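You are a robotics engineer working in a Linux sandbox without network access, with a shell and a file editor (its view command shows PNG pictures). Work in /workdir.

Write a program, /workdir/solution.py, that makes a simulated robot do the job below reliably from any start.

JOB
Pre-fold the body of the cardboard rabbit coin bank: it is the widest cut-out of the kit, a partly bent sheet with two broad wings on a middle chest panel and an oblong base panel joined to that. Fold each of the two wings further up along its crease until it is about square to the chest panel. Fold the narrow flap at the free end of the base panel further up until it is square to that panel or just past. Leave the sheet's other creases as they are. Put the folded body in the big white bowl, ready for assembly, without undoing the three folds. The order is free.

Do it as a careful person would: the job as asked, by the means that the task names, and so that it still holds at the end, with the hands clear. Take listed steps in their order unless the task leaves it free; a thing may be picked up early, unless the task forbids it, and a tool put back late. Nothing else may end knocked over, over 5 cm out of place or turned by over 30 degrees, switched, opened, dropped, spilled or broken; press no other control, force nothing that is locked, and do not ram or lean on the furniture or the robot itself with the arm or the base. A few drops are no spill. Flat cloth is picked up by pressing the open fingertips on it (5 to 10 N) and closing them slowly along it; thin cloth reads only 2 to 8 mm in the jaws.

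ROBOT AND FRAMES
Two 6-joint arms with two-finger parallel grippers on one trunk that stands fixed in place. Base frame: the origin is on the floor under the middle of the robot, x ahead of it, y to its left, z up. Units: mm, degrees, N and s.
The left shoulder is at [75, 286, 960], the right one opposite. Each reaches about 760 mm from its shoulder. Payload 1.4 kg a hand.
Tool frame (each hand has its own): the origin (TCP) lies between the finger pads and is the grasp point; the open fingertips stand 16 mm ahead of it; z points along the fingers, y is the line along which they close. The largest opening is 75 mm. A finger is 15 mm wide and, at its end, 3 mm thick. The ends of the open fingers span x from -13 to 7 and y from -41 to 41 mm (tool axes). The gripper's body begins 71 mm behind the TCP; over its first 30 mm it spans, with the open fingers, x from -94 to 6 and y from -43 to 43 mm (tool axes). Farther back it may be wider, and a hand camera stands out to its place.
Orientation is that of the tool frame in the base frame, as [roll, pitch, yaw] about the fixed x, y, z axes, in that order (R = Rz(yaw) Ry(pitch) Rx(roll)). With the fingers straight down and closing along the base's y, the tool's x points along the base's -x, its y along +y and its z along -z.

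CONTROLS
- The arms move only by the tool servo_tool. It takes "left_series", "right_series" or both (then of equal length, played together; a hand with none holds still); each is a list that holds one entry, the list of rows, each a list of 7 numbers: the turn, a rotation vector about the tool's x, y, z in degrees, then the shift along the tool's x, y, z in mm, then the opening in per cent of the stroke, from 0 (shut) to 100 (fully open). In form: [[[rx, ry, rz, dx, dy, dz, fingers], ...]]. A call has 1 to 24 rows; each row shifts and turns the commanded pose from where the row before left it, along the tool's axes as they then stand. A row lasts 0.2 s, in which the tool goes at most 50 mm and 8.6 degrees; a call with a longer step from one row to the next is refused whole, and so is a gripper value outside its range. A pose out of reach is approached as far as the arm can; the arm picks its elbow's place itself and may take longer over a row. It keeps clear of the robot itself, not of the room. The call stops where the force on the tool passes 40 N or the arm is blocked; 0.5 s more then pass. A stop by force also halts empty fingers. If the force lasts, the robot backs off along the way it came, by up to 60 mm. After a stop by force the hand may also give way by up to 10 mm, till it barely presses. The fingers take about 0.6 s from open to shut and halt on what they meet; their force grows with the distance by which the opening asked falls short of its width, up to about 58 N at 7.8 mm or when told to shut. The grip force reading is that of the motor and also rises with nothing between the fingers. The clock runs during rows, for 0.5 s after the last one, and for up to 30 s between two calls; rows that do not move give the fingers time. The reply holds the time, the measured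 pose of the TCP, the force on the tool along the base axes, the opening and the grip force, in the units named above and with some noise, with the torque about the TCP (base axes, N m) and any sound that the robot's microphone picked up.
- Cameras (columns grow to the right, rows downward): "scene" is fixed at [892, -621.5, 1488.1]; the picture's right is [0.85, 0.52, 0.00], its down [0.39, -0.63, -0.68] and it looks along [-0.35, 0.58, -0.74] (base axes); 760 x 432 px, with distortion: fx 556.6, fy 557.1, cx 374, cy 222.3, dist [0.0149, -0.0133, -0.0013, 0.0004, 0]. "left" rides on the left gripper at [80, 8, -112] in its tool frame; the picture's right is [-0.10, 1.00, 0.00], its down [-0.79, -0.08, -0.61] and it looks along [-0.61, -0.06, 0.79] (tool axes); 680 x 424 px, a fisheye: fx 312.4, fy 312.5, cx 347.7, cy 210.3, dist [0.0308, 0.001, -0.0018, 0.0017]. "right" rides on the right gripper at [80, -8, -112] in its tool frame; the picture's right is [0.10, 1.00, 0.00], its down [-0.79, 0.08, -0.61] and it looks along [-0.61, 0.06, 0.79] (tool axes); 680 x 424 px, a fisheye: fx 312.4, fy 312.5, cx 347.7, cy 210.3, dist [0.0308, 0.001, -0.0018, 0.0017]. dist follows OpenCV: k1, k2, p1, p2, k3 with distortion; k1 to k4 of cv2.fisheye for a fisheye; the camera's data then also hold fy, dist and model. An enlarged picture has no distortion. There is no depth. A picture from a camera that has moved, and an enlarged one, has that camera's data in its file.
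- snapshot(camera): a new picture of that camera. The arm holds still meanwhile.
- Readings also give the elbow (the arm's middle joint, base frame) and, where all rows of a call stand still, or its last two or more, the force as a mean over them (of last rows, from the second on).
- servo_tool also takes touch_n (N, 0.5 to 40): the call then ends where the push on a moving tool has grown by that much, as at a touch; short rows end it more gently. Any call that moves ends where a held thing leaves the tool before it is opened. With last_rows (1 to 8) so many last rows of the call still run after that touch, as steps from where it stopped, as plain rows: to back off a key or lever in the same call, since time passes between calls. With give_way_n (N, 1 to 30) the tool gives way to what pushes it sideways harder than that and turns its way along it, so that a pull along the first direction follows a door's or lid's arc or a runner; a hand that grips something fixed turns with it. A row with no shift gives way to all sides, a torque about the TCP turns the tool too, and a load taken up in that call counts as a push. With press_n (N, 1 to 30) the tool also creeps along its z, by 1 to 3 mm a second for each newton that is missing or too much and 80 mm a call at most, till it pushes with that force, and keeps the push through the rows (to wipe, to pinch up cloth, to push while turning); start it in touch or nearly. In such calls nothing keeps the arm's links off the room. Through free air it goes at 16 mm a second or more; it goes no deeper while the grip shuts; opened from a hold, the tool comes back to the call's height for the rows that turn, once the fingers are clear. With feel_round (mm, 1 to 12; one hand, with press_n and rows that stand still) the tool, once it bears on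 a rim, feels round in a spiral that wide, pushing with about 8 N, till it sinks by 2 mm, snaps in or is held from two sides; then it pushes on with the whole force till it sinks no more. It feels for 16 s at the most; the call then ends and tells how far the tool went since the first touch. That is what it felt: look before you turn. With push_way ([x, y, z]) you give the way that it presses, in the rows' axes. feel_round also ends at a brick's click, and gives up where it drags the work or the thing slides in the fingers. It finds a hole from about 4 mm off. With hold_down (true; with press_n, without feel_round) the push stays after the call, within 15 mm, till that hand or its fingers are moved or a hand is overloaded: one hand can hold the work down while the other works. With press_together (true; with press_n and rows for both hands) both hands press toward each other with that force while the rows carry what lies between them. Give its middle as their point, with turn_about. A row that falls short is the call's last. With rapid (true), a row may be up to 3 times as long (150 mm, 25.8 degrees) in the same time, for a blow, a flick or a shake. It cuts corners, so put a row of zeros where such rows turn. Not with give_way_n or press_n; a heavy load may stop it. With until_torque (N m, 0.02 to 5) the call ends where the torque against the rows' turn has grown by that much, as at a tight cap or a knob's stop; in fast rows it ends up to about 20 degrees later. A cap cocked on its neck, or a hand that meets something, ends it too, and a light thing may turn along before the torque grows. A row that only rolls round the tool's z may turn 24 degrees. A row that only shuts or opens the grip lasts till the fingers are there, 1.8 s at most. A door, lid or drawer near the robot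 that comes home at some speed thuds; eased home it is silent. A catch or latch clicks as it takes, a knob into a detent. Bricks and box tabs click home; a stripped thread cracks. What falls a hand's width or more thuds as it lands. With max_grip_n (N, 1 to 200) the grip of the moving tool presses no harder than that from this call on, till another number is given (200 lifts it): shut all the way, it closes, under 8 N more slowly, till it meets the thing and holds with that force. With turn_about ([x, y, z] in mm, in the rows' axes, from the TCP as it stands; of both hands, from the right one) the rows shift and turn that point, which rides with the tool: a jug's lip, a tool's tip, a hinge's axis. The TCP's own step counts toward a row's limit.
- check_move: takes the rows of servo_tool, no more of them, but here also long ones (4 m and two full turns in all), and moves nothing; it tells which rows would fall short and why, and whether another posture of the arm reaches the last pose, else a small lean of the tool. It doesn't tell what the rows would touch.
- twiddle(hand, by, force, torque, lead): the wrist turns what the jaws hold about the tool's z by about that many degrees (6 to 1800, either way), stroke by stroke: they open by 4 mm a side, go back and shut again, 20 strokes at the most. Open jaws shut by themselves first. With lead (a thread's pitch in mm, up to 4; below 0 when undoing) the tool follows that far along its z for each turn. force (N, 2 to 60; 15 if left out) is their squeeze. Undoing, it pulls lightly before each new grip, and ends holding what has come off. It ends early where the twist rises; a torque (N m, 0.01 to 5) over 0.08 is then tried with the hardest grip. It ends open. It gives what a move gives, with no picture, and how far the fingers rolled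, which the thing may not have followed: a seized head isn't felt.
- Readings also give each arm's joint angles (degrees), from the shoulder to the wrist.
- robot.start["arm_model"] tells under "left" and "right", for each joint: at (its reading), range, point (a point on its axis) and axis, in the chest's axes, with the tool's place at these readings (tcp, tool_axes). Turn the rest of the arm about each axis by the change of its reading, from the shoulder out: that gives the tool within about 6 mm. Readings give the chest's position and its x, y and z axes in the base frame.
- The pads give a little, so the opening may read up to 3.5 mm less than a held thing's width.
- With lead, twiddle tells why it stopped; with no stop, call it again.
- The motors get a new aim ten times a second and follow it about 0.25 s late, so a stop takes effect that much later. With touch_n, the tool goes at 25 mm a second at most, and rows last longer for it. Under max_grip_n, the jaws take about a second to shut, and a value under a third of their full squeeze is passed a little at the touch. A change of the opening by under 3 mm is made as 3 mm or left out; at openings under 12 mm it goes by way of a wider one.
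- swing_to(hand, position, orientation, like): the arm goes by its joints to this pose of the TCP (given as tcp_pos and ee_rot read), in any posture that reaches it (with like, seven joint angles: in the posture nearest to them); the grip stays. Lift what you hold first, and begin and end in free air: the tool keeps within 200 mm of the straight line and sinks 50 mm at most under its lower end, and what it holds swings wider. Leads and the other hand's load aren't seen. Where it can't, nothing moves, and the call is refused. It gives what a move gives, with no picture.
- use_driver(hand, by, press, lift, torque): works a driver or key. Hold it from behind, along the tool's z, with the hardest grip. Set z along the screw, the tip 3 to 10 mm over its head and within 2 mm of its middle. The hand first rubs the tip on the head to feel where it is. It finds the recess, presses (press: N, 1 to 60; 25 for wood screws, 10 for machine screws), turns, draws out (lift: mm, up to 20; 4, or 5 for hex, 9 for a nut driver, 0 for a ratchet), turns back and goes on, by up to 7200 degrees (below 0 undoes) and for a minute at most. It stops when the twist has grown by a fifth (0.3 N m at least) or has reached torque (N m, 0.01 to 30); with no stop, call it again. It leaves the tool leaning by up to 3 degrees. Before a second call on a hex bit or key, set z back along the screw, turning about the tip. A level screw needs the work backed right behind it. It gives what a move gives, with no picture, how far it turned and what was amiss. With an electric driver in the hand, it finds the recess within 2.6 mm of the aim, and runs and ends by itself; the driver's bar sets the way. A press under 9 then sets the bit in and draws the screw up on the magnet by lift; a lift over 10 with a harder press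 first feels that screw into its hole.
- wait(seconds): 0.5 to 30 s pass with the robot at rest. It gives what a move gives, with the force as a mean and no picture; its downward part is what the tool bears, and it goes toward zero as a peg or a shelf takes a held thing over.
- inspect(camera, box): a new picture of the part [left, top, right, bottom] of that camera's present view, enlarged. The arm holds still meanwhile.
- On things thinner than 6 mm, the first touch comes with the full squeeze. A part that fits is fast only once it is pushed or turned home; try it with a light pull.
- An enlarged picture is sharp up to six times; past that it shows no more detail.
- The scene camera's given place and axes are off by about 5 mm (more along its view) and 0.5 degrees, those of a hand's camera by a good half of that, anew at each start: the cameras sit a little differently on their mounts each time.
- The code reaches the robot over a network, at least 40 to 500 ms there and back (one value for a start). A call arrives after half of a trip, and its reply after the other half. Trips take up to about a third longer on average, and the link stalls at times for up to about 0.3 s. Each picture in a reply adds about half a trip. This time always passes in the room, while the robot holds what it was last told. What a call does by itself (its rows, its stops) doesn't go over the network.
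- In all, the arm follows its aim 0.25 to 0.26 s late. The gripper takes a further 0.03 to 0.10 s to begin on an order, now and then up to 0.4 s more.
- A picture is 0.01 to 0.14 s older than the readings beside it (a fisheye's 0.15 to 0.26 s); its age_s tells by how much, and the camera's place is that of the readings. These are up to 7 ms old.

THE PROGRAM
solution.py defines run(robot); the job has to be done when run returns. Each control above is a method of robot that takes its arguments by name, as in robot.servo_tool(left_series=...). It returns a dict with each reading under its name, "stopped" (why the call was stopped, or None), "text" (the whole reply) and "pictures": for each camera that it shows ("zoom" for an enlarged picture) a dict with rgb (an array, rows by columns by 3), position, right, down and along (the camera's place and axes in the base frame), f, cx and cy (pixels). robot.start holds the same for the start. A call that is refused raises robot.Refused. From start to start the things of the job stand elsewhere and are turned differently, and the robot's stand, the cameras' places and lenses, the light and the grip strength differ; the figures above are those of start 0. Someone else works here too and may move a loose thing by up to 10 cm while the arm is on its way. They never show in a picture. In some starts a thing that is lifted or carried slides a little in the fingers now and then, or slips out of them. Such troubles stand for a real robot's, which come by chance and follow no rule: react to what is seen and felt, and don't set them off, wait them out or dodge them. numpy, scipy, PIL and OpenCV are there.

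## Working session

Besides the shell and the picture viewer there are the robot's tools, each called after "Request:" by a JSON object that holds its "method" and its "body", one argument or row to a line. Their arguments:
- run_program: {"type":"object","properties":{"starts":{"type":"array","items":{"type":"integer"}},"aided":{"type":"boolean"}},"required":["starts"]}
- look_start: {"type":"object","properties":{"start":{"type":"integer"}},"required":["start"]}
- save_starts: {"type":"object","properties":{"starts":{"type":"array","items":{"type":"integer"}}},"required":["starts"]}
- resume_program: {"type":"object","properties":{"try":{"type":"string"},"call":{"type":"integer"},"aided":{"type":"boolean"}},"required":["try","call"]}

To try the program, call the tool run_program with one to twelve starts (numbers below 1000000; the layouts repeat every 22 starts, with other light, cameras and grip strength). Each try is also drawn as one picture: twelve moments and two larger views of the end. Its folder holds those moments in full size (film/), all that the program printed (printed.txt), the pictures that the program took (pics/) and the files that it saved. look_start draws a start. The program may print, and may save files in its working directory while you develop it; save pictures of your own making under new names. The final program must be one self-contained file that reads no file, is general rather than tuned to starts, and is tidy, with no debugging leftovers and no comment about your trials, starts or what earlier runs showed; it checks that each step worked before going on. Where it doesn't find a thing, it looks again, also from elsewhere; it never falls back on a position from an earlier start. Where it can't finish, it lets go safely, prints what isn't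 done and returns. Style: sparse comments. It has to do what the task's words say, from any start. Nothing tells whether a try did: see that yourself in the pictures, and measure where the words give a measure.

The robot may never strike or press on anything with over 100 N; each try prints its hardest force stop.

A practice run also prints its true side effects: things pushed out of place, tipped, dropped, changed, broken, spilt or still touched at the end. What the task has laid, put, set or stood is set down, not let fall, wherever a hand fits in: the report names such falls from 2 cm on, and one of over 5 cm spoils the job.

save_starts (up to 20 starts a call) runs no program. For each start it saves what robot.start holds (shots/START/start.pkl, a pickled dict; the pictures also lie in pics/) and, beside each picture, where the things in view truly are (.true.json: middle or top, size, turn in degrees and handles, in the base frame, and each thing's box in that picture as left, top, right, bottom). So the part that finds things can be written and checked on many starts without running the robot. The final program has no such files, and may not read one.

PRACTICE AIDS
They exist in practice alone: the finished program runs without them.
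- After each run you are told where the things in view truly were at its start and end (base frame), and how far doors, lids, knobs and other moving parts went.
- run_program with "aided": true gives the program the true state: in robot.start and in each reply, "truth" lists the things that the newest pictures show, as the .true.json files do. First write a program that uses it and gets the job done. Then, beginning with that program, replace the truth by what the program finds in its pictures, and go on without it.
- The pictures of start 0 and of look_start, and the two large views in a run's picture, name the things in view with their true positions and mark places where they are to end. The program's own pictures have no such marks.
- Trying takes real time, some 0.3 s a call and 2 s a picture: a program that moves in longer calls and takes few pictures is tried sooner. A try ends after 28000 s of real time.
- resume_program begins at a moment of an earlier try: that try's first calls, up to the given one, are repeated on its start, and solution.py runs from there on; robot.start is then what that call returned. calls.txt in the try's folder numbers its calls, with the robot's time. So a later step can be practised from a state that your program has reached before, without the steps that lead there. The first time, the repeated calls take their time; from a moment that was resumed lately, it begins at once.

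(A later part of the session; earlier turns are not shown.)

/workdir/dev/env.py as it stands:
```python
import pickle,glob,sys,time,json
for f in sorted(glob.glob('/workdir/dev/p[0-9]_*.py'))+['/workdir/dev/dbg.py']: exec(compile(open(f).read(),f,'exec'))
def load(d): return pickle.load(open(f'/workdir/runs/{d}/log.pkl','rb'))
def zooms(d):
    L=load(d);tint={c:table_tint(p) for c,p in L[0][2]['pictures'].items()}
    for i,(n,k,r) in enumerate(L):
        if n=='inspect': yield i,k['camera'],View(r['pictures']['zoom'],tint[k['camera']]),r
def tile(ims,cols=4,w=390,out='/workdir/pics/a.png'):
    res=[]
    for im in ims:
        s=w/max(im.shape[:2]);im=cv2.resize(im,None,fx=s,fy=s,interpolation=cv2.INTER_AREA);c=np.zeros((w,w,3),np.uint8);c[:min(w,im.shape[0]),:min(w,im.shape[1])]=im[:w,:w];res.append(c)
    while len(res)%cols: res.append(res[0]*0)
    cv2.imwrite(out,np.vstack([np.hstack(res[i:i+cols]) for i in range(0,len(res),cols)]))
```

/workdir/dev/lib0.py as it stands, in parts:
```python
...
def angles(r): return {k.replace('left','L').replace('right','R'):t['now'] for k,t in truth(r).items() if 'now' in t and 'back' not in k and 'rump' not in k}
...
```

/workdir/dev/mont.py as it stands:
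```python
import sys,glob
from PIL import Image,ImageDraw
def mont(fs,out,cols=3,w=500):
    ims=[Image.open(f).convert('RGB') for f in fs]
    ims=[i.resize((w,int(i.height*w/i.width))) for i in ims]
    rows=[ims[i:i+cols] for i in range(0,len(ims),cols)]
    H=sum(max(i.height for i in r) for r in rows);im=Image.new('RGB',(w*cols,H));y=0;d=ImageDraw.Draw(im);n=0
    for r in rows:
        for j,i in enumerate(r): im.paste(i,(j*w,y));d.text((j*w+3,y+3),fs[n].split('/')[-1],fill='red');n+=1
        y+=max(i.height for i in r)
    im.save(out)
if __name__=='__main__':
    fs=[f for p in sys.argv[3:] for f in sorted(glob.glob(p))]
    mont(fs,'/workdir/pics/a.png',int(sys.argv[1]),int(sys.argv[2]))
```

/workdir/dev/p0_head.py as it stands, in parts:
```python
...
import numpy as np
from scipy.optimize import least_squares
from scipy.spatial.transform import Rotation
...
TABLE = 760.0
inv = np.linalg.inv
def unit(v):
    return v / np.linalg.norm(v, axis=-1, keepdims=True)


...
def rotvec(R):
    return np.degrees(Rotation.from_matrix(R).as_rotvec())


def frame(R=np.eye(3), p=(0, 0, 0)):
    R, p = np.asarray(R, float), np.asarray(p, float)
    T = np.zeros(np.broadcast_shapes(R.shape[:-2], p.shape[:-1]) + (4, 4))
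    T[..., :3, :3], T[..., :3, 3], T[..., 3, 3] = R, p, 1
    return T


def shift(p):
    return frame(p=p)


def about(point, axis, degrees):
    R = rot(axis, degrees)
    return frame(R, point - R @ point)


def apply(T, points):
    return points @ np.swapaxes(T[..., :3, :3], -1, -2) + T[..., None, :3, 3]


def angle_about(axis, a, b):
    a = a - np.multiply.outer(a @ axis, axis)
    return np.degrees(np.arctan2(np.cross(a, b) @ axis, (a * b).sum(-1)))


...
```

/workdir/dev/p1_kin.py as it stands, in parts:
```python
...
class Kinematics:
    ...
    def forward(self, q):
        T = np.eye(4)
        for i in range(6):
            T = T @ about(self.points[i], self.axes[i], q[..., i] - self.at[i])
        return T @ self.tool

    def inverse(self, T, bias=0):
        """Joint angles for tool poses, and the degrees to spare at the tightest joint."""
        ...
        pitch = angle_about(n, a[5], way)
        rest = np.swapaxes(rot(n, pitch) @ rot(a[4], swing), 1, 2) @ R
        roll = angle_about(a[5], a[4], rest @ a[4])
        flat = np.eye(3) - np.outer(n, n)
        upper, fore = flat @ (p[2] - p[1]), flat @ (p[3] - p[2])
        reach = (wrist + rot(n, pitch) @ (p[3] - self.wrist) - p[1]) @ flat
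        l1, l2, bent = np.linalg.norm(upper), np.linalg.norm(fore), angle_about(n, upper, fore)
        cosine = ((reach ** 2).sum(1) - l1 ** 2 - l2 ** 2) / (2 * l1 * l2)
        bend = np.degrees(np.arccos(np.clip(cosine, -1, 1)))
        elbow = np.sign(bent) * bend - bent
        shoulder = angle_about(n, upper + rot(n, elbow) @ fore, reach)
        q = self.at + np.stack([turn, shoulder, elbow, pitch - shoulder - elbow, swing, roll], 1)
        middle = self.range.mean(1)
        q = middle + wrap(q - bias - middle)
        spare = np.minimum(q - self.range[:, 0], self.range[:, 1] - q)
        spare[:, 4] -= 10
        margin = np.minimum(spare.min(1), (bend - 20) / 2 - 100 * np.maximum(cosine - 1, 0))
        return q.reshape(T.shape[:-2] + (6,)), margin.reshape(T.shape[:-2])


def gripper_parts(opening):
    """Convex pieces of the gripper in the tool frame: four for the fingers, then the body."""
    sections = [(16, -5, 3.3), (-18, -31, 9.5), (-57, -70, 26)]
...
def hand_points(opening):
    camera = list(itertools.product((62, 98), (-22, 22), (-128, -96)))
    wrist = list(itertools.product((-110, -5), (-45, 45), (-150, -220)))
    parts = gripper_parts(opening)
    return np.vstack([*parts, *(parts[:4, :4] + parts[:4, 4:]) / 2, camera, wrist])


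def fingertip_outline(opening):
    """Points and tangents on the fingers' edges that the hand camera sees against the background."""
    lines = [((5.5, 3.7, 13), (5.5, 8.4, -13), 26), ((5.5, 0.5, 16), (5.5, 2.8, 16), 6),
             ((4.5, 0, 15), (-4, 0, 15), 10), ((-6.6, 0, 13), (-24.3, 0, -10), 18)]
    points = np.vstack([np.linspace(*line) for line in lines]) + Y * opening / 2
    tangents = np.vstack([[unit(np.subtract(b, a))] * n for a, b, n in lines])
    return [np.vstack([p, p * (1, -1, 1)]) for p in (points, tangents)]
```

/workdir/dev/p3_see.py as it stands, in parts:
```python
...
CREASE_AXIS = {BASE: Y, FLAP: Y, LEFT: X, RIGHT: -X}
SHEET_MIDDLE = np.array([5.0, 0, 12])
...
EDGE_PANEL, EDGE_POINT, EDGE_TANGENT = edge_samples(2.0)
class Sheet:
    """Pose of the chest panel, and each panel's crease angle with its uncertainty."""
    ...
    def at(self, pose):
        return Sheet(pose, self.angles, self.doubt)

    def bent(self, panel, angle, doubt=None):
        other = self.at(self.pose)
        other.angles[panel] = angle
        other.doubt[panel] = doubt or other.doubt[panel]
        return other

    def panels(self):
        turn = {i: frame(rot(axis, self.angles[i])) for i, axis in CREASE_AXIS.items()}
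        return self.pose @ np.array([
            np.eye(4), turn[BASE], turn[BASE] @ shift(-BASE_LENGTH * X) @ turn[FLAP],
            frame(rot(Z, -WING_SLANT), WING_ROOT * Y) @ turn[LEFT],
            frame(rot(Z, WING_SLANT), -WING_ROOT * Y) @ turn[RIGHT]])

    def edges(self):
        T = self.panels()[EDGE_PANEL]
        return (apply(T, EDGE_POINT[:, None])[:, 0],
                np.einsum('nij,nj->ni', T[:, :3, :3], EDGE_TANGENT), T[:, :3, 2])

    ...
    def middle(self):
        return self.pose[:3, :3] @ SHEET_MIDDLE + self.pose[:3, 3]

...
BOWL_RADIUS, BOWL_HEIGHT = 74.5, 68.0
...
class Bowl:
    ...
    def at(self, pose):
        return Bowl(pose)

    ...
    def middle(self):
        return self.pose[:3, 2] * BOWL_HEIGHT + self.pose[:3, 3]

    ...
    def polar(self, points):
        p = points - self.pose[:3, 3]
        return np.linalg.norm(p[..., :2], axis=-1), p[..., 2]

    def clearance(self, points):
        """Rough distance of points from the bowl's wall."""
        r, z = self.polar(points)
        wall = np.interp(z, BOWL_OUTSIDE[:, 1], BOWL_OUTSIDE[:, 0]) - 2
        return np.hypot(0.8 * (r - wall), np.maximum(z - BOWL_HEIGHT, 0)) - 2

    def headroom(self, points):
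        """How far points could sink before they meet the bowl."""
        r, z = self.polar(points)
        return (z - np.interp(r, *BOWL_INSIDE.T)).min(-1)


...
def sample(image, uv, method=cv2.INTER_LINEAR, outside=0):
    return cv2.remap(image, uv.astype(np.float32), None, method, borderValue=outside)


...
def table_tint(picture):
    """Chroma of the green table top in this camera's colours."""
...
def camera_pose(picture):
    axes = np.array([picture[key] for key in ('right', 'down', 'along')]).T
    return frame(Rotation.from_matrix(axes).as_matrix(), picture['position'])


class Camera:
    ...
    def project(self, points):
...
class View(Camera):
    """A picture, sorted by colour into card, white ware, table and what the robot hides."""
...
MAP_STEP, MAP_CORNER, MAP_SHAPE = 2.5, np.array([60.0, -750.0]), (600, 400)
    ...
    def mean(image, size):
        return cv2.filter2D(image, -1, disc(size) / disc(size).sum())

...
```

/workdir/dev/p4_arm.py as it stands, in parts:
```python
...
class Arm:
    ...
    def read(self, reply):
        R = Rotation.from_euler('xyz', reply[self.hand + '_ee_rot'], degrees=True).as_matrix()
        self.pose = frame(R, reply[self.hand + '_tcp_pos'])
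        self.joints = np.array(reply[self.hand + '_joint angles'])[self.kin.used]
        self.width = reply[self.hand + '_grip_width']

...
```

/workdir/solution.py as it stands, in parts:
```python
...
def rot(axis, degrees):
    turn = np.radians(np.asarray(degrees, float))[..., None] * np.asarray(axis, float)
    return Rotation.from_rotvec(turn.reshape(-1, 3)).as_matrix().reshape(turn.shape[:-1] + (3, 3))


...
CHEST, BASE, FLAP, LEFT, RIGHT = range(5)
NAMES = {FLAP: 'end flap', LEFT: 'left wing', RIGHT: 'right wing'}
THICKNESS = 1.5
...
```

```bash
cd /workdir/dev; python3 mont.py 3 500 '../runs/006_start9/pics/00[18]_zoom.png' '../runs/006_start9/pics/01[159]_zoom.png' '../runs/006_start9/pics/035_zoom.png'; ls ../runs/004_start2/pics | head -40; cat ../runs/004_start2/printed.txt | cut -c1-200 | head -40
```

```text
000_left.json
000_left.png
000_right.json
000_right.png
000_scene.json
000_scene.png
017_right.json
017_right.png
018_zoom.json
018_zoom.png
020_right.json
020_right.png
023_zoom.json
023_zoom.png
025_zoom.json
025_zoom.png
028_zoom.json
028_zoom.png
030_right.json
030_right.png
031_zoom.json
031_zoom.png
033_right.json
033_right.png
034_zoom.json
034_zoom.png
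a t 1.6 p [ 374.9 -150.8  912.6] err [-3.1 -0.8  1.6] [-0.3  0.1 -0.1] F [-5.2, -2.6, -1.5] w 75.0 0.0 q [22.7, 27.2, 0.0, 86.2, 66.8, 90.3, 22.8]
hold t 2.8 p [ 375.  -150.8  912.6] err [-3.  -0.8  1.6] [-0.3  0.  -0.1] F [-4.0, -1.9, -0.6] w 75.0 0.1 q [22.7, 27.2, 0.0, 86.2, 66.8, 90.3, 22.8]
dn t 3.6 p [ 375.8 -150.7  912.4] err [-2.2 -0.7  3.4] [-0.2 -0.1 -0.1] F [-2.2, -0.3, -0.2] w 75.0 0.1 q [22.6, 27.2, 0.0, 86.2, 66.6, 90.3, 22.8]
dn t 4.5 p [ 377.4 -149.8  910.8] err [-0.6  0.2  3.8] [-0.1 -0.4 -0.1] F [-1.6, -0.3, 1.2] w 75.0 0.2 q [22.6, 27.4, 0.0, 86.2, 66.2, 90.3, 22.8]
dn t 5.3 p [ 378.9 -149.3  909.3] err [0.9 0.7 4.3] [-0.1 -0.6 -0.1] F [-0.5, -0.1, 2.1] w 75.0 0.1 q [22.7, 27.6, 0.0, 86.2, 65.7, 90.3, 22.8]
up t 6.1 p [ 378.7 -149.1  909.5] err [0.7 0.9 2.5] [-0.  -0.6 -0.1] F [-2.0, -0.5, -0.6] w 75.0 0.0 q [22.7, 27.6, 0.0, 86.2, 65.7, 90.3, 22.8]
up t 6.9 p [ 378.4 -149.4  909.5] err [0.4 0.6 0.5] [-0.1 -0.5 -0.1] F [-1.6, -0.1, 0.3] w 75.0 0.1 q [22.7, 27.6, 0.0, 86.2, 65.8, 90.3, 22.8]
up t 7.7 p [ 376.6 -150.2  909.9] err [-1.4 -0.2 -1.1] [-0.3 -0.1 -0.1] F [-3.5, -1.9, -2.2] w 75.0 0.1 q [22.7, 27.6, 0.0, 86.1, 66.3, 90.3, 22.8]
x t 8.5 p [ 379.  -149.4  912.2] err [-1.   0.6  1.2] [-0.1 -0.5 -0.1] F [-4.6, -1.5, -1.1] w 75.0 0.0 q [22.6, 27.7, 0.0, 85.4, 66.5, 90.3, 22.8]
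x t 9.3 p [ 380.4 -149.3  912.3] err [-1.6  0.7  1.3] [-0.1 -0.4 -0. ] F [-4.2, -1.2, -0.6] w 75.0 0.1 q [22.6, 28.0, 0.0, 84.9, 66.8, 90.3, 22.6]
x t 10.1 p [ 383.2 -149.1  912.5] err [-0.8  0.9  1.5] [-0.1 -0.4 -0. ] F [-5.2, -1.2, -1.3] w 75.0 0.0 q [22.5, 28.6, 0.0, 84.1, 67.0, 90.3, 22.5]
y t 10.9 p [ 383.4 -148.1  912.6] err [-0.6 -0.1  1.6] [-0.1 -0.5  0.1] F [-4.1, -2.3, -1.5] w 75.0 0.0 q [22.6, 28.6, 0.0, 83.9, 67.1, 90.3, 22.5]
y t 11.7 p [ 384.1 -146.7  912.6] err [ 0.1 -0.7  1.6] [-0.1 -0.5  0.2] F [0.7, 0.0, -0.5] w 75.0 0.1 q [22.8, 29.0, 0.0, 83.4, 67.3, 90.3, 22.5]
y t 12.5 p [ 383.9 -146.1  912.2] err [-0.1 -2.1  1.2] [-0.1 -0.3  0.2] F [-4.3, -2.1, -1.0] w 75.0 0.0 q [22.8, 29.1, 0.0, 83.3, 67.3, 90.3, 22.6]
 t 14.7 p [ 384.8 -144.6  912.4] err [ 0.8 -0.6  1.4] [ 0.  -0.3  0.1] F [0.1, 0.2, 0.0] w 0.0 36.4 q [22.9, 29.3, 0.0, 82.9, 67.4, 90.1, 22.8]
b t 16.6 p [ 377.9 -150.5  889. ] err [-0.1 -0.5  8. ] [15.2 -0.2 -0.1] F [-4.7, -4.7, -0.5] w 15.0 0.1 q [34.1, 47.6, 0.0, 66.0, 87.6, 118.3, 39.6]
c t 20.4 p [378.1 -52.9 916.6] err [ 0.1 -2.9 35.6] [14.6 -0.7  0. ] F [-1.2, 0.4, 3.8] w 15.0 0.0 q [22.2, 7.0, 0.0, 132.2, -9.4, 42.7, -28.0]
d t 23.8 p [ 427.3 -102.5  900.7] err [-0.7 -2.5 19.7] [14.5 -0.4  0.5] F [-3.6, -5.3, -0.1] w 15.0 0.0 q [39.4, 9.5, 0.0, 127.9, -1.7, 129.8, 49.9]
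e t 26.2 p [396.9   7.7 879.6] err [-1.1  7.7 48.6] [14.5 -0.7  0.3] F [-8.1, -5.1, -2.3] w 75.0 0.2 q [35.1, 43.6, 0.0, 68.5, 58.9, 78.6, 35.7]
e t 27.3 p [426.9   7.6 881.2] err [-1.1  7.6 50.2] [14.4 -0.8  0.2] F [-11.0, -5.5, -0.7] w 75.0 0.1 q [33.1, 50.9, 0.0, 55.2, 65.2, 78.4, 33.8]
```

View /workdir/pics/a.png

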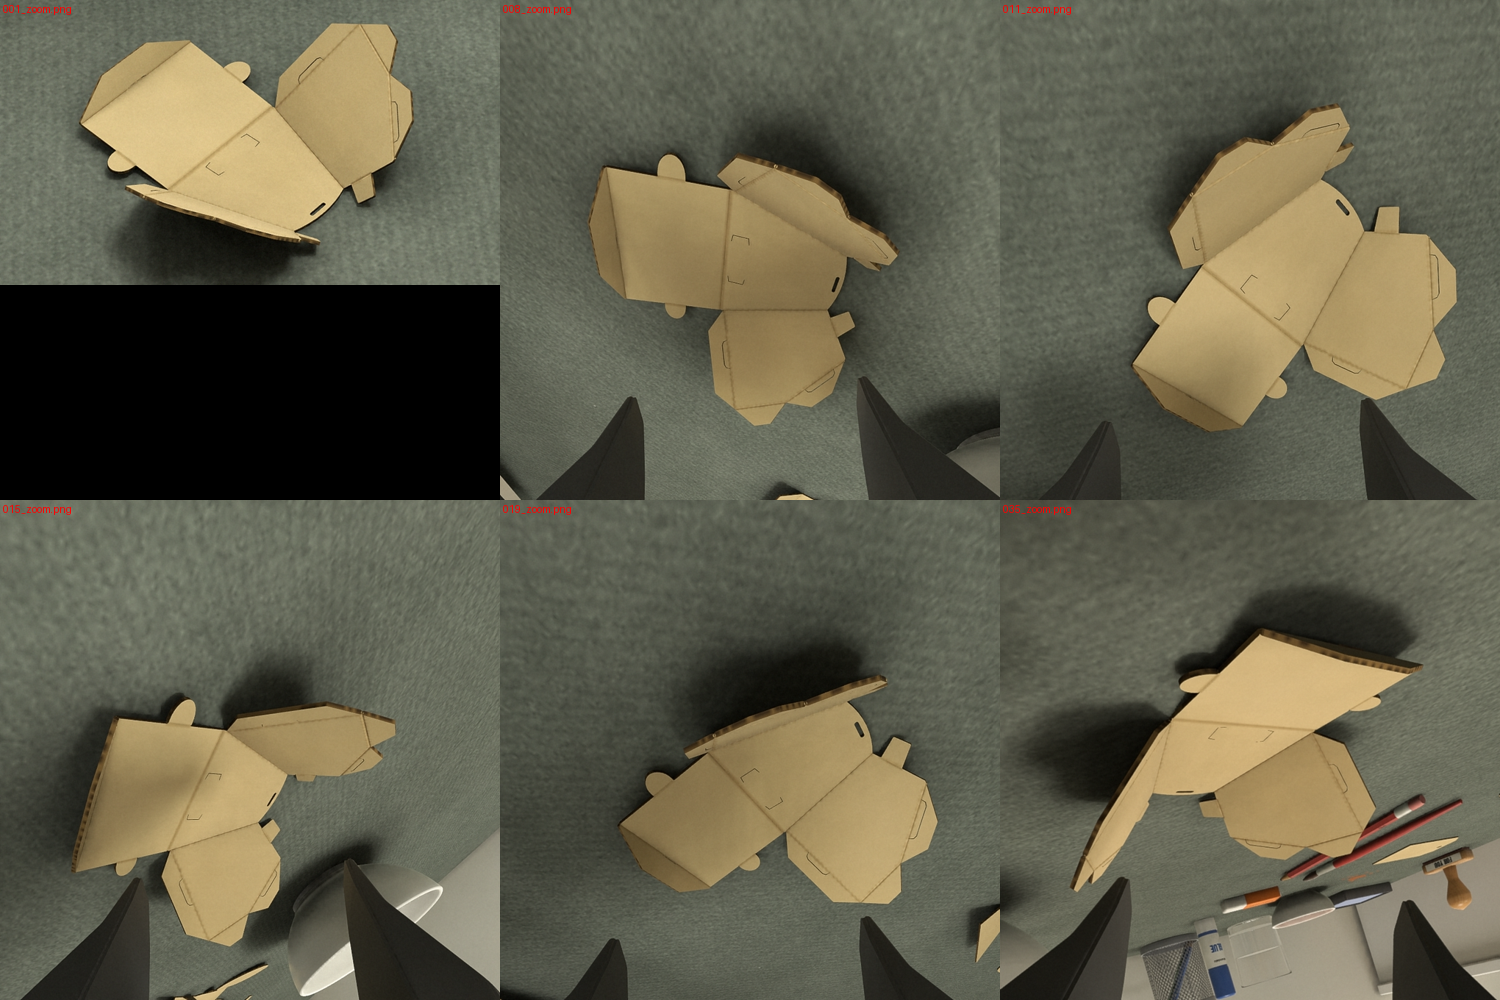

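```bash
cd /workdir/dev; cat > t.py <<'E'
exec(open('env.py').read())
np.set_printoptions(precision=2)
for d in ('006_start9','006_start21'):
    L=load(d);st=L[0][2];kin={h:Kinematics(st,h) for h in('left','right')}
    def rp(r,h): return frame(Rotation.from_euler('xyz',r[h+'_ee_rot'],degrees=True).as_matrix(),r[h+'_tcp_pos'])
    aim={h:rp(st,h) for h in kin}
    for n,k,r in L:
        if n!='servo_tool': continue
        h='left' if 'left_series' in k else 'right'
        for row in k[h+'_series'][0]:
            prev=aim[h];aim[h]=aim[h]@frame(rot(np.array(row[:3]),1),row[3:6])
        qa,qp,qr=kin[h].inverse(np.array([aim[h],prev,rp(r,h)]))[0]
        print(h[0],len(k[h+'_series'][0]),'dq',np.round(qa-qp,1),'lag',qa-qr,'p',np.round(aim[h][:3,3]-rp(r,h)[:3,3],1),r[h+'_contact_force'])
E
python3 t.py; python3 - <<'E'
import pickle
L=pickle.load(open('/workdir/runs/006_start9/log.pkl','rb'))
print(L[3][2]['text']); print(L[1][2]['text']); print({k:(v if k!='rgb' else v.shape) for k,v in L[8][2]['pictures']['zoom'].items()})
E
```

```text
l 10 dq [-5.8  0.  -0.   0.   0.   0. ] lag [ 0.25 -0.15  0.41 -0.38 -0.24  0.78] p [ 1.4 -2.  -1. ] [3.6, 1.6, 1.8]
r 10 dq [-5.8 -0.   0.  -0.  -0.  -0. ] lag [ 0.13  0.15 -0.41  0.13 -0.2  -0.24] p [1.3 0.5 1. ] [2.0, -0.7, 0.3]
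l 22 dq [ 2.9  1.6 -0.7 -1.3 -1.  -3. ] lag [ 0.38  0.61 -0.34 -0.45 -0.19  0.04] p [-0.2 -4.2 -2.8] [-5.7, 4.0, -0.8]
l 8 dq [ 1.5 -3.3  5.  -3.2  2.2 -5.7] lag [ 0.21 -0.62  0.36 -0.39  0.36 -0.44] p [ 0.2 -0.7  3.1] [4.2, -3.7, -0.5]
l 13 dq [ 0.9  0.9  0.1 -1.9  2.8  5.9] lag [ 0.14  0.85 -0.33  0.21  0.46  0.5 ] p [-0.5  0.3 -4.1] [1.7, -1.2, 1.8]
l 13 dq [-2.  -0.3 -1.   2.7 -4.7 -5.8] lag [-0.2  -0.46 -0.43  0.2  -0.5  -0.42] p [ 2.3 -1.4  5.6] [4.0, -1.6, -2.1]
l 7 dq [ 1.2  1.4 -1.9  0.4  2.3  5.8] lag [ 0.23  0.52 -0.32  0.02  0.3   0.4 ] p [-0.3 -1.3 -2.3] [-7.0, 5.3, -0.8]
l 11 dq [ 2.1  0.5  0.1 -0.2  5.2  5.9] lag [-0.03  0.81 -0.13  0.15  0.49  0.2 ] p [ 0.5  1.8 -4.3] [1.2, -1.1, 1.5]
l 16 dq [-5.9 -1.7 -0.4  2.9 -2.8  0.2] lag [-0.07 -0.84 -0.14  0.24 -0.6   0.36] p [-0.2 -2.   4.7] [3.4, 1.7, 0.5]
r 19 dq [ 3.4  0.   3.2 -5.7 -0.1  1.5] lag [ 0.24  0.55  0.26 -0.64  0.23  0.29] p [-1.2  0.5 -3.1] [1.3, 0.2, 3.3]
r 7 dq [-0.3  0.1 -0.3  0.1 -1.8 -5.7] lag [-0.26 -0.02 -0.44  0.57 -0.19 -0.44] p [ 1.9 -0.6  1.1] [-1.6, 0.2, 1.0]
r 7 dq [-1.1  0.6 -1.   1.6 -0.7  5.5] lag [-0.18  0.28 -0.24  0.3  -0.24  0.5 ] p [ 0.4 -0.2 -0.6] [-3.7, -1.9, -0.2]
r 5 dq [ 2.5 -1.7 -0.3  1.   3.7 -5.2] lag [-0.   -0.69 -0.45  0.52  0.2  -0.18] p [2.1 0.7 5.8] [0.8, -0.6, -2.5]
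r 8 dq [-1.2  0.5  0.4 -0.  -1.   5.3] lag [-0.19  0.34  0.19  0.02 -0.09  0.32] p [-1.  -1.6 -3. ] [-0.1, -0.6, 2.7]
r 3 dq [-2.1  3.  -3.7  3.3 -4.9 -2.4] lag [-0.31  0.57 -0.51  0.37 -0.45 -0.64] p [ 1.  -0.9 -1.3] [-5.2, -1.4, 1.2]
r 14 dq [-3.7 -0.7 -3.   5.8  1.7 -2.6] lag [ 0.25 -0.14 -0.98  0.69  0.3   0.08] p [0.5 0.2 4.6] [3.4, -1.0, -0.3]
l 12 dq [-5.9 -0.   0.  -0.  -0.   0. ] lag [-0.14  0.13  0.08 -0.03 -0.21  0.15] p [ 0.1  0.  -0.8] [0.0, -0.3, -0.4]
r 10 dq [-5.8 -0.   0.   0.   0.  -0. ] lag [-0.38  0.27 -0.26  0.02 -0.43 -0.34] p [ 0.6 -1.3 -0.1] [0.3, 0.5, -0.5]
l 20 dq [ 2.6  2.7 -2.  -0.5 -2.  -2.8] lag [ 0.24  0.51  0.06 -0.54 -0.29 -0.29] p [-0.6 -2.3 -4.1] [-0.5, 0.3, 0.3]
l 14 dq [ 0.9 -2.   2.8 -1.9  3.1  5.7] lag [ 0.28 -0.82  0.41 -0.21  0.18  0.24] p [-0.9 -1.4  4. ] [7.7, -5.0, -0.7]
l 18 dq [ 0.1 -0.3  0.4 -0.6 -1.3 -5.9] lag [ 0.23 -0.91  0.55 -0.48 -0.25 -0.22] p [-1.2 -2.   4.2] [3.1, -2.0, 0.2]
l 15 dq [ 0.2 -0.6  0.9 -0.7  1.7  5.9] lag [ 0.35 -0.72  0.45 -0.44  0.4   0.43] p [-0.7 -1.4  3. ] [5.2, -4.2, -1.1]
l 21 dq [ 0.9  1.  -1.5  1.6  0.3 -5.8] lag [ 0.16  0.41 -0.32  0.22  0.22 -0.38] p [-0.2 -0.8 -1.3] [-2.7, 5.6, -1.0]
l 7 dq [-3.  -3.1  5.2 -4.8 -4.4 -2.4] lag [-0.1  -0.95  0.65 -0.39 -0.41 -0.14] p [-0.9  0.1  3.7] [4.7, -4.3, -0.9]
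l 24 dq [-1.6 -0.1 -0.8  1.5  0.5  2.9] lag [-0.18 -0.79 -0.42  0.32  0.22  0.39] p [1.2 1.4 6.1] [0.1, -0.4, -2.9]
l 20 dq [-1.5 -0.1 -0.8  1.5  0.5  3. ] lag [-0.36 -0.78  0.03 -0.02  0.07  0.23] p [-1.4  1.3  3.4] [3.2, 2.0, 1.6]
r 16 dq [ 5.7  2.  -0.5 -1.1  2.5  4.6] lag [ 0.15  0.34 -0.02 -0.23  0.45  0.29] p [ 0.6  0.8 -1.8] [1.7, 2.4, 0.3]
r 24 dq [ 0.1 -0.6  1.4 -1.8 -0.5 -5.9] lag [ 0.09 -0.7  -0.01 -0.01 -0.5  -0.38] p [-0.4  2.6  3.8] [0.0, -2.4, -1.0]
r 5 dq [ 0.1 -0.6  1.4 -1.8 -0.5 -5.9] lag [ 0.07 -0.77  0.38 -0.48 -0.42 -0.67] p [-0.4  2.1  3.3] [0.6, 0.6, -1.3]
r 9 dq [-3.3 -2.   1.4 -0.1 -5.6 -3.1] lag [-0.32 -0.47  0.27 -0.07 -0.4  -0.09] p [ 0.1 -1.1  1.9] [3.0, 3.7, -0.6]
r 24 dq [ 0.9  1.3 -2.   1.5  2.5  5.9] lag [ 0.14  0.84 -0.75  0.55  0.36  0.28] p [ 0.1  0.6 -2.5] [-2.7, -5.8, 0.4]
r 1 dq [ 0.9  1.3 -2.   1.5  2.5  5.9] lag [ 0.14  0.42 -0.23 -0.02  0.26 -0.01] p [ 0.1  0.7 -1.7] [-2.7, -7.6, 0.2]
r 8 dq [-0.1 -2.8  4.9 -6.  -1.1 -5.2] lag [-0.26 -0.73  0.35 -0.3  -0.55 -0.4 ] p [ 0.7 -0.2  3.1] [2.2, 5.6, -0.9]
r 5 dq [-3.5  0.7 -2.5  3.9 -5.4  3.5] lag [-0.18  0.57 -0.31  0.16 -0.33  0.46] p [ 0.3  0.2 -2.4] [0.9, 1.6, 0.2]
r 17 dq [-5.8 -0.9 -1.9  5.  -0.   0.2] lag [-0.07 -0.42 -0.67  0.44 -0.41  0.07] p [0.6 0.7 4.8] [-0.8, 2.3, -2.6]
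t: 6.4
left_tcp_pos: [310.1, 421.8, 1020.8]
left_ee_rot: [-179.5, 0.2, -123.1]
left_contact_force: [2.5, 2.1, 1.4]
left_ft_torque: [0.07, 0.02, -0.02]
left_grip_width: 74.9
left_grasp_force: 0.1
left_joint angles: [-30.2, 10.1, 0.0, 84.2, 85.3, 89.7, 26.6]
left_elbow: [116.9, 333.0, 1219.9]
right_tcp_pos: [313.0, -422.9, 1017.5]
right_ee_rot: [-179.9, -0.3, 121.6]
right_contact_force: [2.0, -0.7, 0.3]
right_ft_torque: [-0.08, 0.03, -0.02]
right_grip_width: 74.9
right_grasp_force: 0.0
right_joint angles: [-30.2, 11.2, 0.0, 83.8, 85.3, 89.9, 28.2]
right_elbow: [122.1, -335.9, 1218.9]
right joints allow a turn about the tool's z of: [90.0, -150.0]
chest position: [0.0, -0.2, 959.9]
chest axes: [[1.0, 0.0, 0.0], [0.0, 1.0, 0.0], [0.0, 0.0, 1.0]]
6.21 times; it has an f, cx and cy of its ownTraceback (most recent call last):
  File "<stdin>", line 3, in <module>
KeyError: 'zoom'
```

```bash
cd /workdir/dev; python3 - <<'E'
s=open('p1_kin.py').read()
s=s.replace("""        bend = np.degrees(np.arccos(np.clip(cosine, -1, 1)))
        elbow = np.sign(bent) * bend - bent
""","""        bend = np.degrees(np.arccos(np.clip(cosine, -1, 1)))
        elbow = np.sign(bent) * np.maximum(bend, 15) - bent
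""")
s=s.replace('''        return q.reshape(T.shape[:-2] + (6,)), margin.reshape(T.shape[:-2])
''','''        return q.reshape(T.shape[:-2] + (6,)), margin.reshape(T.shape[:-2])

    def within_range(self, q):
        return np.clip(q, self.range[:, 0] + 1.5, self.range[:, 1] - 1.5)
''')
s=s.replace('''def fingertip_outline(''','''def hand_clearance(points, opening):
    """Rough distance of points, given in the tool frame, from the gripper and its camera."""
    x, y, z = points.T
    depths = (-71, -57, -18, 16)
    back = np.interp(z, depths, (-94, -70, -31, -5))
    half = opening / 2 + np.interp(z, depths, (38, 26, 9.5, 3.3))
    gripper = np.max([x - 6, back - x, np.abs(y) - half, z - 16], 0)
    camera = np.max([x - 98, -x, np.abs(y) - 22, z + 90], 0)
    return np.minimum(gripper, camera).min()


def fingertip_outline(''')
open('p1_kin.py','w').write(s)
E
cat > p4_arm.py <<'E'


# ---------------------------------------------------------------- the arms

FRICTION = np.array([0.2, 0.55, 0.35, 0.35, 0.35, 0.35])  # degrees by which each joint trails
RESTING = TABLE + THICKNESS / 2
SAFE_HEIGHT = TABLE + 100
Sighting = namedtuple('Sighting', 'joints in_tool epoch anchor')


class Trouble(Exception):
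    pass


def between(a, b, shares):
    shares = np.asarray(shares, float)
    R = a[:3, :3] @ rot(rotvec(a[:3, :3].T @ b[:3, :3]), shares)
    return frame(R, a[:3, 3] + shares[..., None] * (b - a)[:3, 3])


def apart(a, b):
    return np.linalg.norm((a - b)[:3, 3]), np.linalg.norm(rotvec(a[:3, :3].T @ b[:3, :3]))


def true_mount(picture, mount, opening):
    """The hand camera's pose in the tool frame, corrected by where it sees the fingertips."""
    camera = Camera(picture, mount)
    logs = cv2.GaussianBlur(np.log(picture['rgb'].astype(np.float32) + 20), (0, 0), 0.8)
    down, right = np.gradient(logs, axis=(0, 1))
    points, tangents = fingertip_outline(opening)
    offset = np.zeros(3)
    for span, count in ((8, 17), (1.25, 11)):
        offsets = offset + list(itertools.product(np.linspace(-span, span, count), repeat=3))
        uv = camera.project(points + offsets[:, None])
        way = unit(camera.project(points + tangents + offsets[:, None]) - uv)
        contrast = sample(right, uv) * way[..., 1:] - sample(down, uv) * way[..., :1]
        offset = offsets[np.sqrt(np.linalg.norm(contrast, axis=2)).mean(1).argmax()]
    return shift(-offset) @ mount


class Arm:
    """An arm with its camera. Poses are true ones: joint readings plus the estimated `bias`."""

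    def __init__(self, robot, hand):
        self.robot, self.hand, self.kin = robot, hand, Kinematics(robot.start, hand)
        self.bias, self.lag, self.sightings = np.zeros(6), np.zeros(6), []
        self.read(robot.start)
        self.aim, self.opening = self.pose, self.width
        self.picture = robot.start['pictures'][hand]
        self.tint = table_tint(self.picture)
        self.given_mount = inv(self.pose) @ camera_pose(self.picture)
        self.mount = true_mount(self.picture, self.given_mount, self.width)

    @property
    def pose(self):
        return self.kin.forward(self.joints + self.bias)

    def read(self, reply):
        R = Rotation.from_euler('xyz', reply[self.hand + '_ee_rot'], degrees=True).as_matrix()
        self.joints = self.kin.inverse(frame(R, reply[self.hand + '_tcp_pos']))[0]
        self.width = reply[self.hand + '_grip_width']

    def margin(self, poses):
        return self.kin.inverse(poses, self.bias)[1]

    def view(self, thing=None, border=20):
        """The camera's whole picture, or an enlarged one of a thing."""
        if thing is None:
            picture = self.robot.snapshot(camera=self.hand)['pictures'][self.hand]
        else:
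            box = Camera(self.picture, self.pose @ self.mount).box(thing, border)
            picture = self.robot.inspect(camera=self.hand, box=box)['pictures']['zoom']
        self.joints = self.kin.inverse(camera_pose(picture) @ inv(self.given_mount))[0]
        return View(picture, self.pose @ self.mount, self.tint, apply(self.pose, gripper_parts(self.width)))

    def calibrate(self, sheet, epoch, anchor):
        """Fit the bias so that the sheet lies flat on the table, and in one place during an epoch."""
        in_tool = inv(self.pose) @ sheet.pose
        self.sightings.append(Sighting(self.joints, in_tool, epoch, anchor))
        joints, seen, epochs, anchors = zip(*self.sightings)

        def drift(a, b, mm, degrees):
            return [*(a - b)[:2, 3] / mm, angle_about(Z, a[:3, 0], b[:3, 0] * (1, 1, 0)) / degrees]

        def misfit(bias):
            poses = self.kin.forward(np.array(joints) + bias) @ np.array(seen)
            errors = [(poses[:, 2, 3] - RESTING) / 1.2, np.degrees(poses[:, :2, 2]).ravel() / 0.8]
            for i, pose in enumerate(poses):
                if i and epochs[i] == epochs[i - 1]:
                    errors.append(drift(pose, poses[i - 1], 1.5, 0.8))
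                elif anchors[i] is not None:
                    errors.append(drift(pose, anchors[i], 10, 1.5))
            errors = np.concatenate(errors)
            return np.r_[errors / (1 + (errors / 2) ** 2) ** 0.25, bias / 2.5]

        self.bias = least_squares(misfit, self.bias).x
        return sheet.at(self.pose @ in_tool)

    def send(self, aims, speed=40, pause=0):
        rows, fingers = [], float(np.clip(self.opening / 0.75, 0, 100))
        for aim in aims:
            way, turn = apart(self.aim, aim)
            count = int(max(way / speed, turn / min(8, speed / 3))) + 1
            for pose in between(self.aim, aim, np.arange(1, count + 1) / count):
                step = inv(self.aim) @ pose
                rows.append([*rotvec(step[:3, :3]).tolist(), *step[:3, 3].tolist(), fingers])
                self.aim = pose
        rows += [[0, 0, 0, 0, 0, 0, fingers]] * pause
        for i in range(0, len(rows), 24):
            reply = self.robot.servo_tool(**{self.hand + '_series': [rows[i:i + 24]]})
            self.read(reply)
            if reply['stopped'] or 'out of reach' in reply['text']:
                self.aim = self.kin.forward(self.joints)
                raise Trouble(f"the {self.hand} arm stopped: {reply['stopped'] or 'out of reach'}")

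    def follow(self, poses, speed=40, pause=0):
        aims, last = [], self.joints
        for q in self.kin.within_range(self.kin.inverse(np.array(poses), self.bias)[0]):
            self.lag = np.where(np.abs(q - last) > 0.15, FRICTION * np.sign(q - last), self.lag)
            aims.append(self.kin.forward(q + self.lag))
            last = q
        self.send(aims, speed, pause)
        return last

    def settle(self, poses, tolerance=1.0, speed=15):
        """Follow a path and make up for the joints' friction at its end."""
        goal = self.follow(poses, speed, pause=1)
        for _ in range(4):
            way, turn = apart(self.pose, poses[-1])
            if way < tolerance and turn < tolerance:
                break
            miss = goal - self.joints
            lag = np.where(miss * self.lag > 0, self.lag + miss, 0.7 * FRICTION * np.sign(miss))
            self.lag = np.clip(np.where(np.abs(miss) > 0.08, lag, self.lag), -1.5, 1.5)
            self.send([self.kin.forward(goal + self.lag)], pause=1)

    def grip(self, opening):
        self.opening = opening
        self.send([], pause=5)

    def travel(self, goal, floor=lambda points: SAFE_HEIGHT, cargo=np.zeros((0, 3))):
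        """Go to a pose, with the hand and its cargo above `floor` on the way."""
        start = self.pose
        ends = self.kin.inverse(np.array([start, goal]), self.bias)[0]
        count = int(max(np.abs(ends[1] - ends[0]).max() / 5, apart(start, goal)[0] / 15)) + 2
        points = np.vstack([hand_points(self.opening), cargo])
        for path in (between(start, goal, np.linspace(0, 1, count)),
                     self.kin.forward(np.linspace(*ends, count) + self.bias)):
            swept = apply(path, points)
            lift = np.maximum(floor(swept) - swept[..., 2], 0).max(1)
            path[:, 2, 3] += maximum_filter1d(lift, 3)
            joints, margins = self.kin.inverse(path, self.bias)
            if margins.min() > 3 and np.abs(np.diff(joints, axis=0)).max() < 12:
                break
        self.follow([*path, goal], pause=2)

    def park(self, turn=-30):
        joints = np.r_[turn, self.kin.at[1:]]
        if np.abs(joints - self.joints).max() > 5:
            self.travel(self.kin.forward(joints + self.bias))
E
sed -i 's/^from scipy.optimize import least_squares/from scipy.ndimage import maximum_filter1d\nfrom scipy.optimize import least_squares/' p0_head.py
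cat > t.py <<'E'
exec(open('env.py').read())
np.set_printoptions(precision=2)
class R: pass
for i in range(22):
    r=R();r.start=pickle.load(open(f'../shots/{i}/start.pkl','rb'));t0=time.time()
    A=[Arm(r,h) for h in('left','right')]
    print(i,[(a.mount-a.given_mount)[:3,3] for a in A],[a.tint for a in A],A[0].kin.range[0],'%.1f'%(time.time()-t0))
E
python3 t.py
```

```text
0 [array([-1.  ,  0.  ,  0.75]), array([-2.75,  2.5 ,  3.5 ])] [array([-0.05, -0.09], dtype=float32), array([ 0.01, -0.14], dtype=float32)] [-148.  173.] 0.5
1 [array([-1.25,  2.75, -3.  ]), array([-1.  ,  0.5 , -1.25])] [array([-0.02, -0.13], dtype=float32), array([ 0.01, -0.18], dtype=float32)] [-148.  173.] 0.4
2 [array([ 5.75,  1.5 , -1.5 ]), array([-3.25, -3.25,  3.5 ])] [array([-0.03, -0.15], dtype=float32), array([-0.02, -0.17], dtype=float32)] [-148.  173.] 0.6
3 [array([ 2.75, -0.5 ,  1.  ]), array([ 3.75,  0.75, -5.25])] [array([-0.  , -0.13], dtype=float32), array([-0.06, -0.1 ], dtype=float32)] [-148.  173.] 0.5
4 [array([-1.75,  2.5 ,  4.25]), array([2.5, 1.5, 0.5])] [array([-0.04, -0.12], dtype=float32), array([-0.04, -0.12], dtype=float32)] [-148.  173.] 0.7
5 [array([ 2.75,  0.25, -2.5 ]), array([ 1.5 ,  0.25, -2.75])] [array([-0.02, -0.13], dtype=float32), array([-0.03, -0.14], dtype=float32)] [-148.  173.] 0.6
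6 [array([-2.5 ,  0.5 ,  4.25]), array([-4.75, -2.  ,  3.75])] [array([-0.04, -0.12], dtype=float32), array([-0.03, -0.13], dtype=float32)] [-148.  173.] 0.6
7 [array([-3.25, -1.75,  2.75]), array([ 3.5 ,  0.  , -0.25])] [array([-0.03, -0.15], dtype=float32), array([ 0.03, -0.18], dtype=float32)] [-148.  173.] 0.5
8 [array([-4.75, -0.5 ,  4.5 ]), array([ 4.25,  0.5 , -1.5 ])] [array([-0.04, -0.12], dtype=float32), array([ 0.01, -0.14], dtype=float32)] [-148.  173.] 0.5
9 [array([ 2.5 ,  2.  , -5.75]), array([0.75, 0.25, 2.25])] [array([-0.04, -0.15], dtype=float32), array([-0.01, -0.17], dtype=float32)] [-148.  173.] 0.7
10 [array([-4.5 ,  0.5 ,  0.25]), array([-2.  ,  4.75,  4.75])] [array([-0.06, -0.1 ], dtype=float32), array([-0.11, -0.08], dtype=float32)] [-148.  173.] 0.6
11 [array([-2.,  1.,  5.]), array([-7.5 ,  0.75,  3.  ])] [array([-0.  , -0.13], dtype=float32), array([ 0.01, -0.13], dtype=float32)] [-148.  173.] 0.6
12 [array([-0.25, -3.5 ,  4.  ]), array([ 2.5 , -4.25, -1.5 ])] [array([-0.04, -0.14], dtype=float32), array([-0.04, -0.11], dtype=float32)] [-148.  173.] 0.5
13 [array([ 2.75, -0.75, -4.25]), array([-1.75,  2.5 ,  3.5 ])] [array([-0.01, -0.18], dtype=float32), array([-0.02, -0.14], dtype=float32)] [-148.  173.] 0.5
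14 [array([1.5 , 2.75, 3.  ]), array([1.  , 0.25, 4.25])] [array([-0.02, -0.15], dtype=float32), array([-0.02, -0.16], dtype=float32)] [-148.  173.] 0.5
15 [array([-0.25, -1.5 ,  2.5 ]), array([-2.  ,  1.  ,  1.25])] [array([-0.05, -0.13], dtype=float32), array([-0.03, -0.13], dtype=float32)] [-148.  173.] 0.5
16 [array([ 5.  ,  4.25, -3.  ]), array([ 1.  , -0.5 , -1.25])] [array([ 0.  , -0.17], dtype=float32), array([ 0.03, -0.16], dtype=float32)] [-148.  173.] 0.5
17 [array([-3.25, -1.5 ,  2.  ]), array([ 4.5 ,  0.25, -3.75])] [array([-0.02, -0.12], dtype=float32), array([-0.06, -0.09], dtype=float32)] [-148.  173.] 0.5
18 [array([-0.5 , -1.5 , -2.75]), array([-0.5,  3.5,  2.5])] [array([-0.05, -0.11], dtype=float32), array([-0.02, -0.12], dtype=float32)] [-148.  173.] 0.5
19 [array([-0.5 ,  0.  , -0.25]), array([ 0.5 ,  0.5 , -2.75])] [array([ 0.05, -0.21], dtype=float32), array([-0.  , -0.17], dtype=float32)] [-148.  173.] 0.5
20 [array([ 3.25,  1.75, -1.5 ]), array([ 0.75,  0.  , -4.  ])] [array([-0.09, -0.12], dtype=float32), array([-0.04, -0.15], dtype=float32)] [-148.  173.] 0.5
21 [array([-3.25, -1.75,  6.5 ]), array([-1.5 , -1.25, -0.75])] [array([-0.02, -0.14], dtype=float32), array([-0.04, -0.13], dtype=float32)] [-148.  173.] 0.5
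```

```bash
cd /workdir/dev; cat > p5_plan.py <<'E'


# ---------------------------------------------------------------- planning

TARGET = {FLAP: 95.5, LEFT: 86.5, RIGHT: 86.5}
FOLDED = {FLAP: 92.5, LEFT: 84.0, RIGHT: 84.0}
OPENING = 20.0
LEAST_PINCH = {FLAP: 62, LEFT: 0, RIGHT: 0}  # a steeper hand keeps the outer finger off the table
CREASE_RISE = {FLAP: -2.0, LEFT: 1.5, RIGHT: 1.5}
BACKED, VIEWING = shift((0, 0, -55)), shift((20, 0, -90))
GOOD, PASSABLE = 7, 2.5  # ratings, in degrees to spare at the tightest joint
Grip = namedtuple('Grip', 'panel tool lean')
Move = namedtuple('Move', 'arm grip keys cost')


def grips(panel, leans):
    """Tool poses in a panel's frame that pinch its faces, leaning along its crease."""
    axis = CREASE_AXIS[panel]
    leaf = frame(np.column_stack([axis, np.cross(Z, axis), Z]))
    for flip, lean in itertools.product((1, -1), leans):
        R = np.column_stack([flip * X, flip * Z, -Y]) @ rot(Y, lean)
        if panel == FLAP:
            tool = frame(R, (0, 4.3 + 0.05 * abs(lean), 0)) @ shift((0, 0, -16))
        else:
            tool = frame(R, (30 * axis[0], 31, 0)) @ shift((4, 0, 0))
        yield Grip(panel, leaf @ tool, lean)


def tool_pose(sheet, grip, angle=None):
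    if angle is None:
        angle = max(sheet.angles[grip.panel], LEAST_PINCH[grip.panel])
    return sheet.bent(grip.panel, angle).panels()[grip.panel] @ grip.tool


def has_room(sheet, grip, poses):
    """Whether the hand stays off the table and off the panels that it doesn't hold."""
    points = sheet.edges()[0]
    crease = sheet.panels()[grip.panel]
    reach = np.linalg.norm(np.cross(apply(inv(crease), points), CREASE_AXIS[grip.panel]), axis=1)
    others = points[(EDGE_PANEL != grip.panel) & (reach > 15)]
    heights = apply(poses, hand_points(OPENING))[..., 2] - TABLE
    return (min(hand_clearance(apply(inv(pose), others), OPENING) for pose in poses) > 3
            and heights.min() > 3 and heights[:, 32:].min() > 12)


def fold_moves(arms, sheet, panel):
    moves, peak = [], TARGET[panel] + 22
    for grip in grips(panel, (0, 8, -8, 15, -15) if panel == FLAP else (0, 15, -15, 30, -30)):
        pinch, end = tool_pose(sheet, grip), tool_pose(sheet, grip, peak)
        keys = np.array([pinch @ BACKED, pinch, tool_pose(sheet, grip, 85), end, end @ BACKED])
        if has_room(sheet, grip, keys):
            cost = abs(grip.lean) * (0.25 if panel == FLAP else 0.1)
            moves += [Move(arm, grip, inv(sheet.pose) @ keys, cost) for arm in arms]
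    return moves


def carry_moves(arms, sheet):
    moves = []
    for panel in (LEFT, RIGHT):
        for grip in grips(panel, range(-50, 51, 10)):
            pinch = tool_pose(sheet, grip)
            keys = np.array([pinch @ BACKED, pinch])
            if has_room(sheet, grip, keys):
                moves += [Move(arm, grip, inv(sheet.pose) @ keys, 0.05 * abs(grip.lean)) for arm in arms]
    return moves


def rate(move, places, bowl):
    """How safely the move can be made on a sheet at each of these places."""
    poses = places[..., None, :, :] @ move.keys
    room = bowl.clearance(apply(poses, hand_points(OPENING)[::2])).min(-1)
    return np.minimum(np.minimum(move.arm.margin(poses), (room - 8) / 2).min(-1), 18) - move.cost


def best_move(moves, place, bowl):
    return max(((rate(move, place, bowl), move) for move in moves), key=lambda m: m[0], default=(-99, None))


def best_relocation(sheet, bowl, free, carries, tasks):
    """A carry move and a free place on the table where the tasks, above all the first, go well."""
    rows, columns = np.nonzero(free[::10, ::10])
    spots = np.c_[np.c_[columns, rows] * 10 * MAP_STEP + MAP_CORNER, np.full(len(rows), sheet.middle()[2])]
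    ways = np.linalg.norm(spots - sheet.middle(), axis=1)
    spots = spots[(ways < 260) & (bowl.polar(spots)[0] > BOWL_RADIUS + 95)]
    spots = np.vstack([spots, sheet.middle()])
    turns = np.arange(-180, 180, 15)
    places = (shift(spots - sheet.middle())[:, None] @ about(sheet.middle(), Z, turns) @ sheet.pose).reshape(-1, 4, 4)
    effort = (np.linalg.norm(spots - sheet.middle(), axis=1)[:, None] / 60 + np.abs(turns) / 45).ravel()
    here = np.array([rate(move, sheet.pose, bowl) for move in carries])
    chosen = [i for i in np.argsort(-here)[:16] if here[i] > PASSABLE]
    if not chosen:
        raise Trouble('the body lies out of reach')
    ease = np.array([np.minimum(here[i], rate(carries[i], places, bowl)) for i in chosen])
    usable = np.flatnonzero(ease.max(0) > PASSABLE)
    first, *later = (np.max([rate(move, places[usable], bowl) for move in task], 0) for task in tasks)
    score = 2 * np.minimum(np.minimum(first, ease.max(0)[usable] + 3), 13) - effort[usable]
    score += sum(np.clip(ratings, 0, 11) for ratings in later)
    best = usable[score.argmax()]
    return carries[chosen[ease[:, best].argmax()]], places[best]


def into_bowl(sheet, bowl, R, gap=5):
    """Poses of the sheet, turned as given, just above where it would rest in the bowl."""
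    shape = apply(frame(R), sheet.at(np.eye(4)).points())
    nudges = np.array([(x, y, 0) for x in range(-12, 13, 4) for y in range(-12, 13, 4)])
    centred = bowl.middle() - (R @ SHEET_MIDDLE)[..., None, :] + nudges
    room = bowl.headroom(centred[..., None, :] + shape[..., None, ::2, :])
    best = room.argmax(-1)[..., None]
    place = np.take_along_axis(centred, best[..., None], -2)[..., 0, :]
    return frame(R, place - Z * (room.max(-1)[..., None] - gap))


def best_release(arm, sheet, tool, bowl):
    """Rating and pose for the tool to let the sheet go in the bowl; `tool` is in the sheet's frame."""
    tips = np.array([0, 10, -10, 20, -20])
    R = rot((sheet.pose @ tool)[:3, 1], tips) @ sheet.pose[:3, :3]
    places = into_bowl(sheet, bowl, R)
    poses = about(bowl.middle(), Z, np.arange(0, 360, 10))[:, None] @ places @ tool
    keys = np.array([poses, shift(55 * Z) @ poses])
    room = bowl.clearance(apply(poses, hand_points(OPENING))).min(-1)
    ratings = np.minimum(np.minimum(arm.margin(keys).min(0), room), 14) - 0.25 * np.abs(tips)
    best = np.unravel_index(ratings.argmax(), ratings.shape)
    return ratings[best], poses[best]


def delivery_moves(arms, sheet, bowl):
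    moves = carry_moves(arms, sheet)
    ratings = np.array([best_release(move.arm, sheet, move.keys[1], bowl)[0] for move in moves])
    least = min(GOOD, ratings.max(initial=0) - 1.5)
    return [move for move, rating in zip(moves, ratings) if rating >= max(least, 0)]
E
cat > t.py <<'E'
exec(open('env.py').read())
class R: pass
r=R();r.start=pickle.load(open(f'../shots/0/start.pkl','rb'));A=[Arm(r,h) for h in('left','right')]
def d(m): return '%s %s l%d f%d'%(m.arm.hand[0],NAMES[m.grip.panel][:4],m.grip.lean,np.sign(m.grip.tool[2,1]))
for x,y in ((378,0),(378,-50),(428,0),(428,-100),(478,0),(528,-50),(578,-100)):
    S=Sheet(shift((x,y,RESTING)));B=Bowl(shift((x+202,y-100,TABLE)));t0=time.time()
    F=Sheet(S.pose,(0,8,95,86,86))
    T=[fold_moves(A,S,FLAP),fold_moves(A,S.bent(FLAP,95),LEFT),fold_moves(A,S.bent(FLAP,95).bent(LEFT,86),RIGHT),delivery_moves(A,F,B)];t1=time.time()
    print(x,y,[len(t) for t in T],['%.0f %s'%(a,d(m)) for a,m in(best_move(t,S.pose,B) for t in T)],'%.1f'%(t1-t0))
    rows,cols=np.indices(MAP_SHAPE);px=cols*MAP_STEP+MAP_CORNER[0];py=rows*MAP_STEP+MAP_CORNER[1]
    free=(px>x-140)&(px<x+60)&(abs(py-y)<90)
    m,P=best_relocation(S,B,free,carry_moves(A,S),T)
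    print('   ->',d(m),'%.0f %.0f'%(rate(m,S.pose,B),rate(m,P,B)),P[:2,3]-S.pose[:2,3],'%.0f'%rotvec(P[:3,:3])[2],['%.0f %s'%(a,d(m)) for a,m in(best_move(t,P,B) for t in T)],'%.1f'%(time.time()-t1))
    a,m=best_move(T[3],P,B);a,p=best_release(m.arm,F,m.keys[1],B);q=p@inv(m.keys[1]);print('   release %.1f'%a,q[:3,3]-B.pose[:3,3],rotvec(q[:3,:3]))
E
python3 t.py
```

```text
Traceback (most recent call last):
  File "/workdir/dev/t.py", line 9, in <module>
    print(x,y,[len(t) for t in T],['%.0f %s'%(a,d(m)) for a,m in(best_move(t,S.pose,B) for t in T)],'%.1f'%(t1-t0))
                                                ~^^^
  File "/workdir/dev/t.py", line 4, in d
    def d(m): return '%s %s l%d f%d'%(m.arm.hand[0],NAMES[m.grip.panel][:4],m.grip.lean,np.sign(m.grip.tool[2,1]))
                                      ^^^^^
AttributeError: 'NoneType' object has no attribute 'arm'
```

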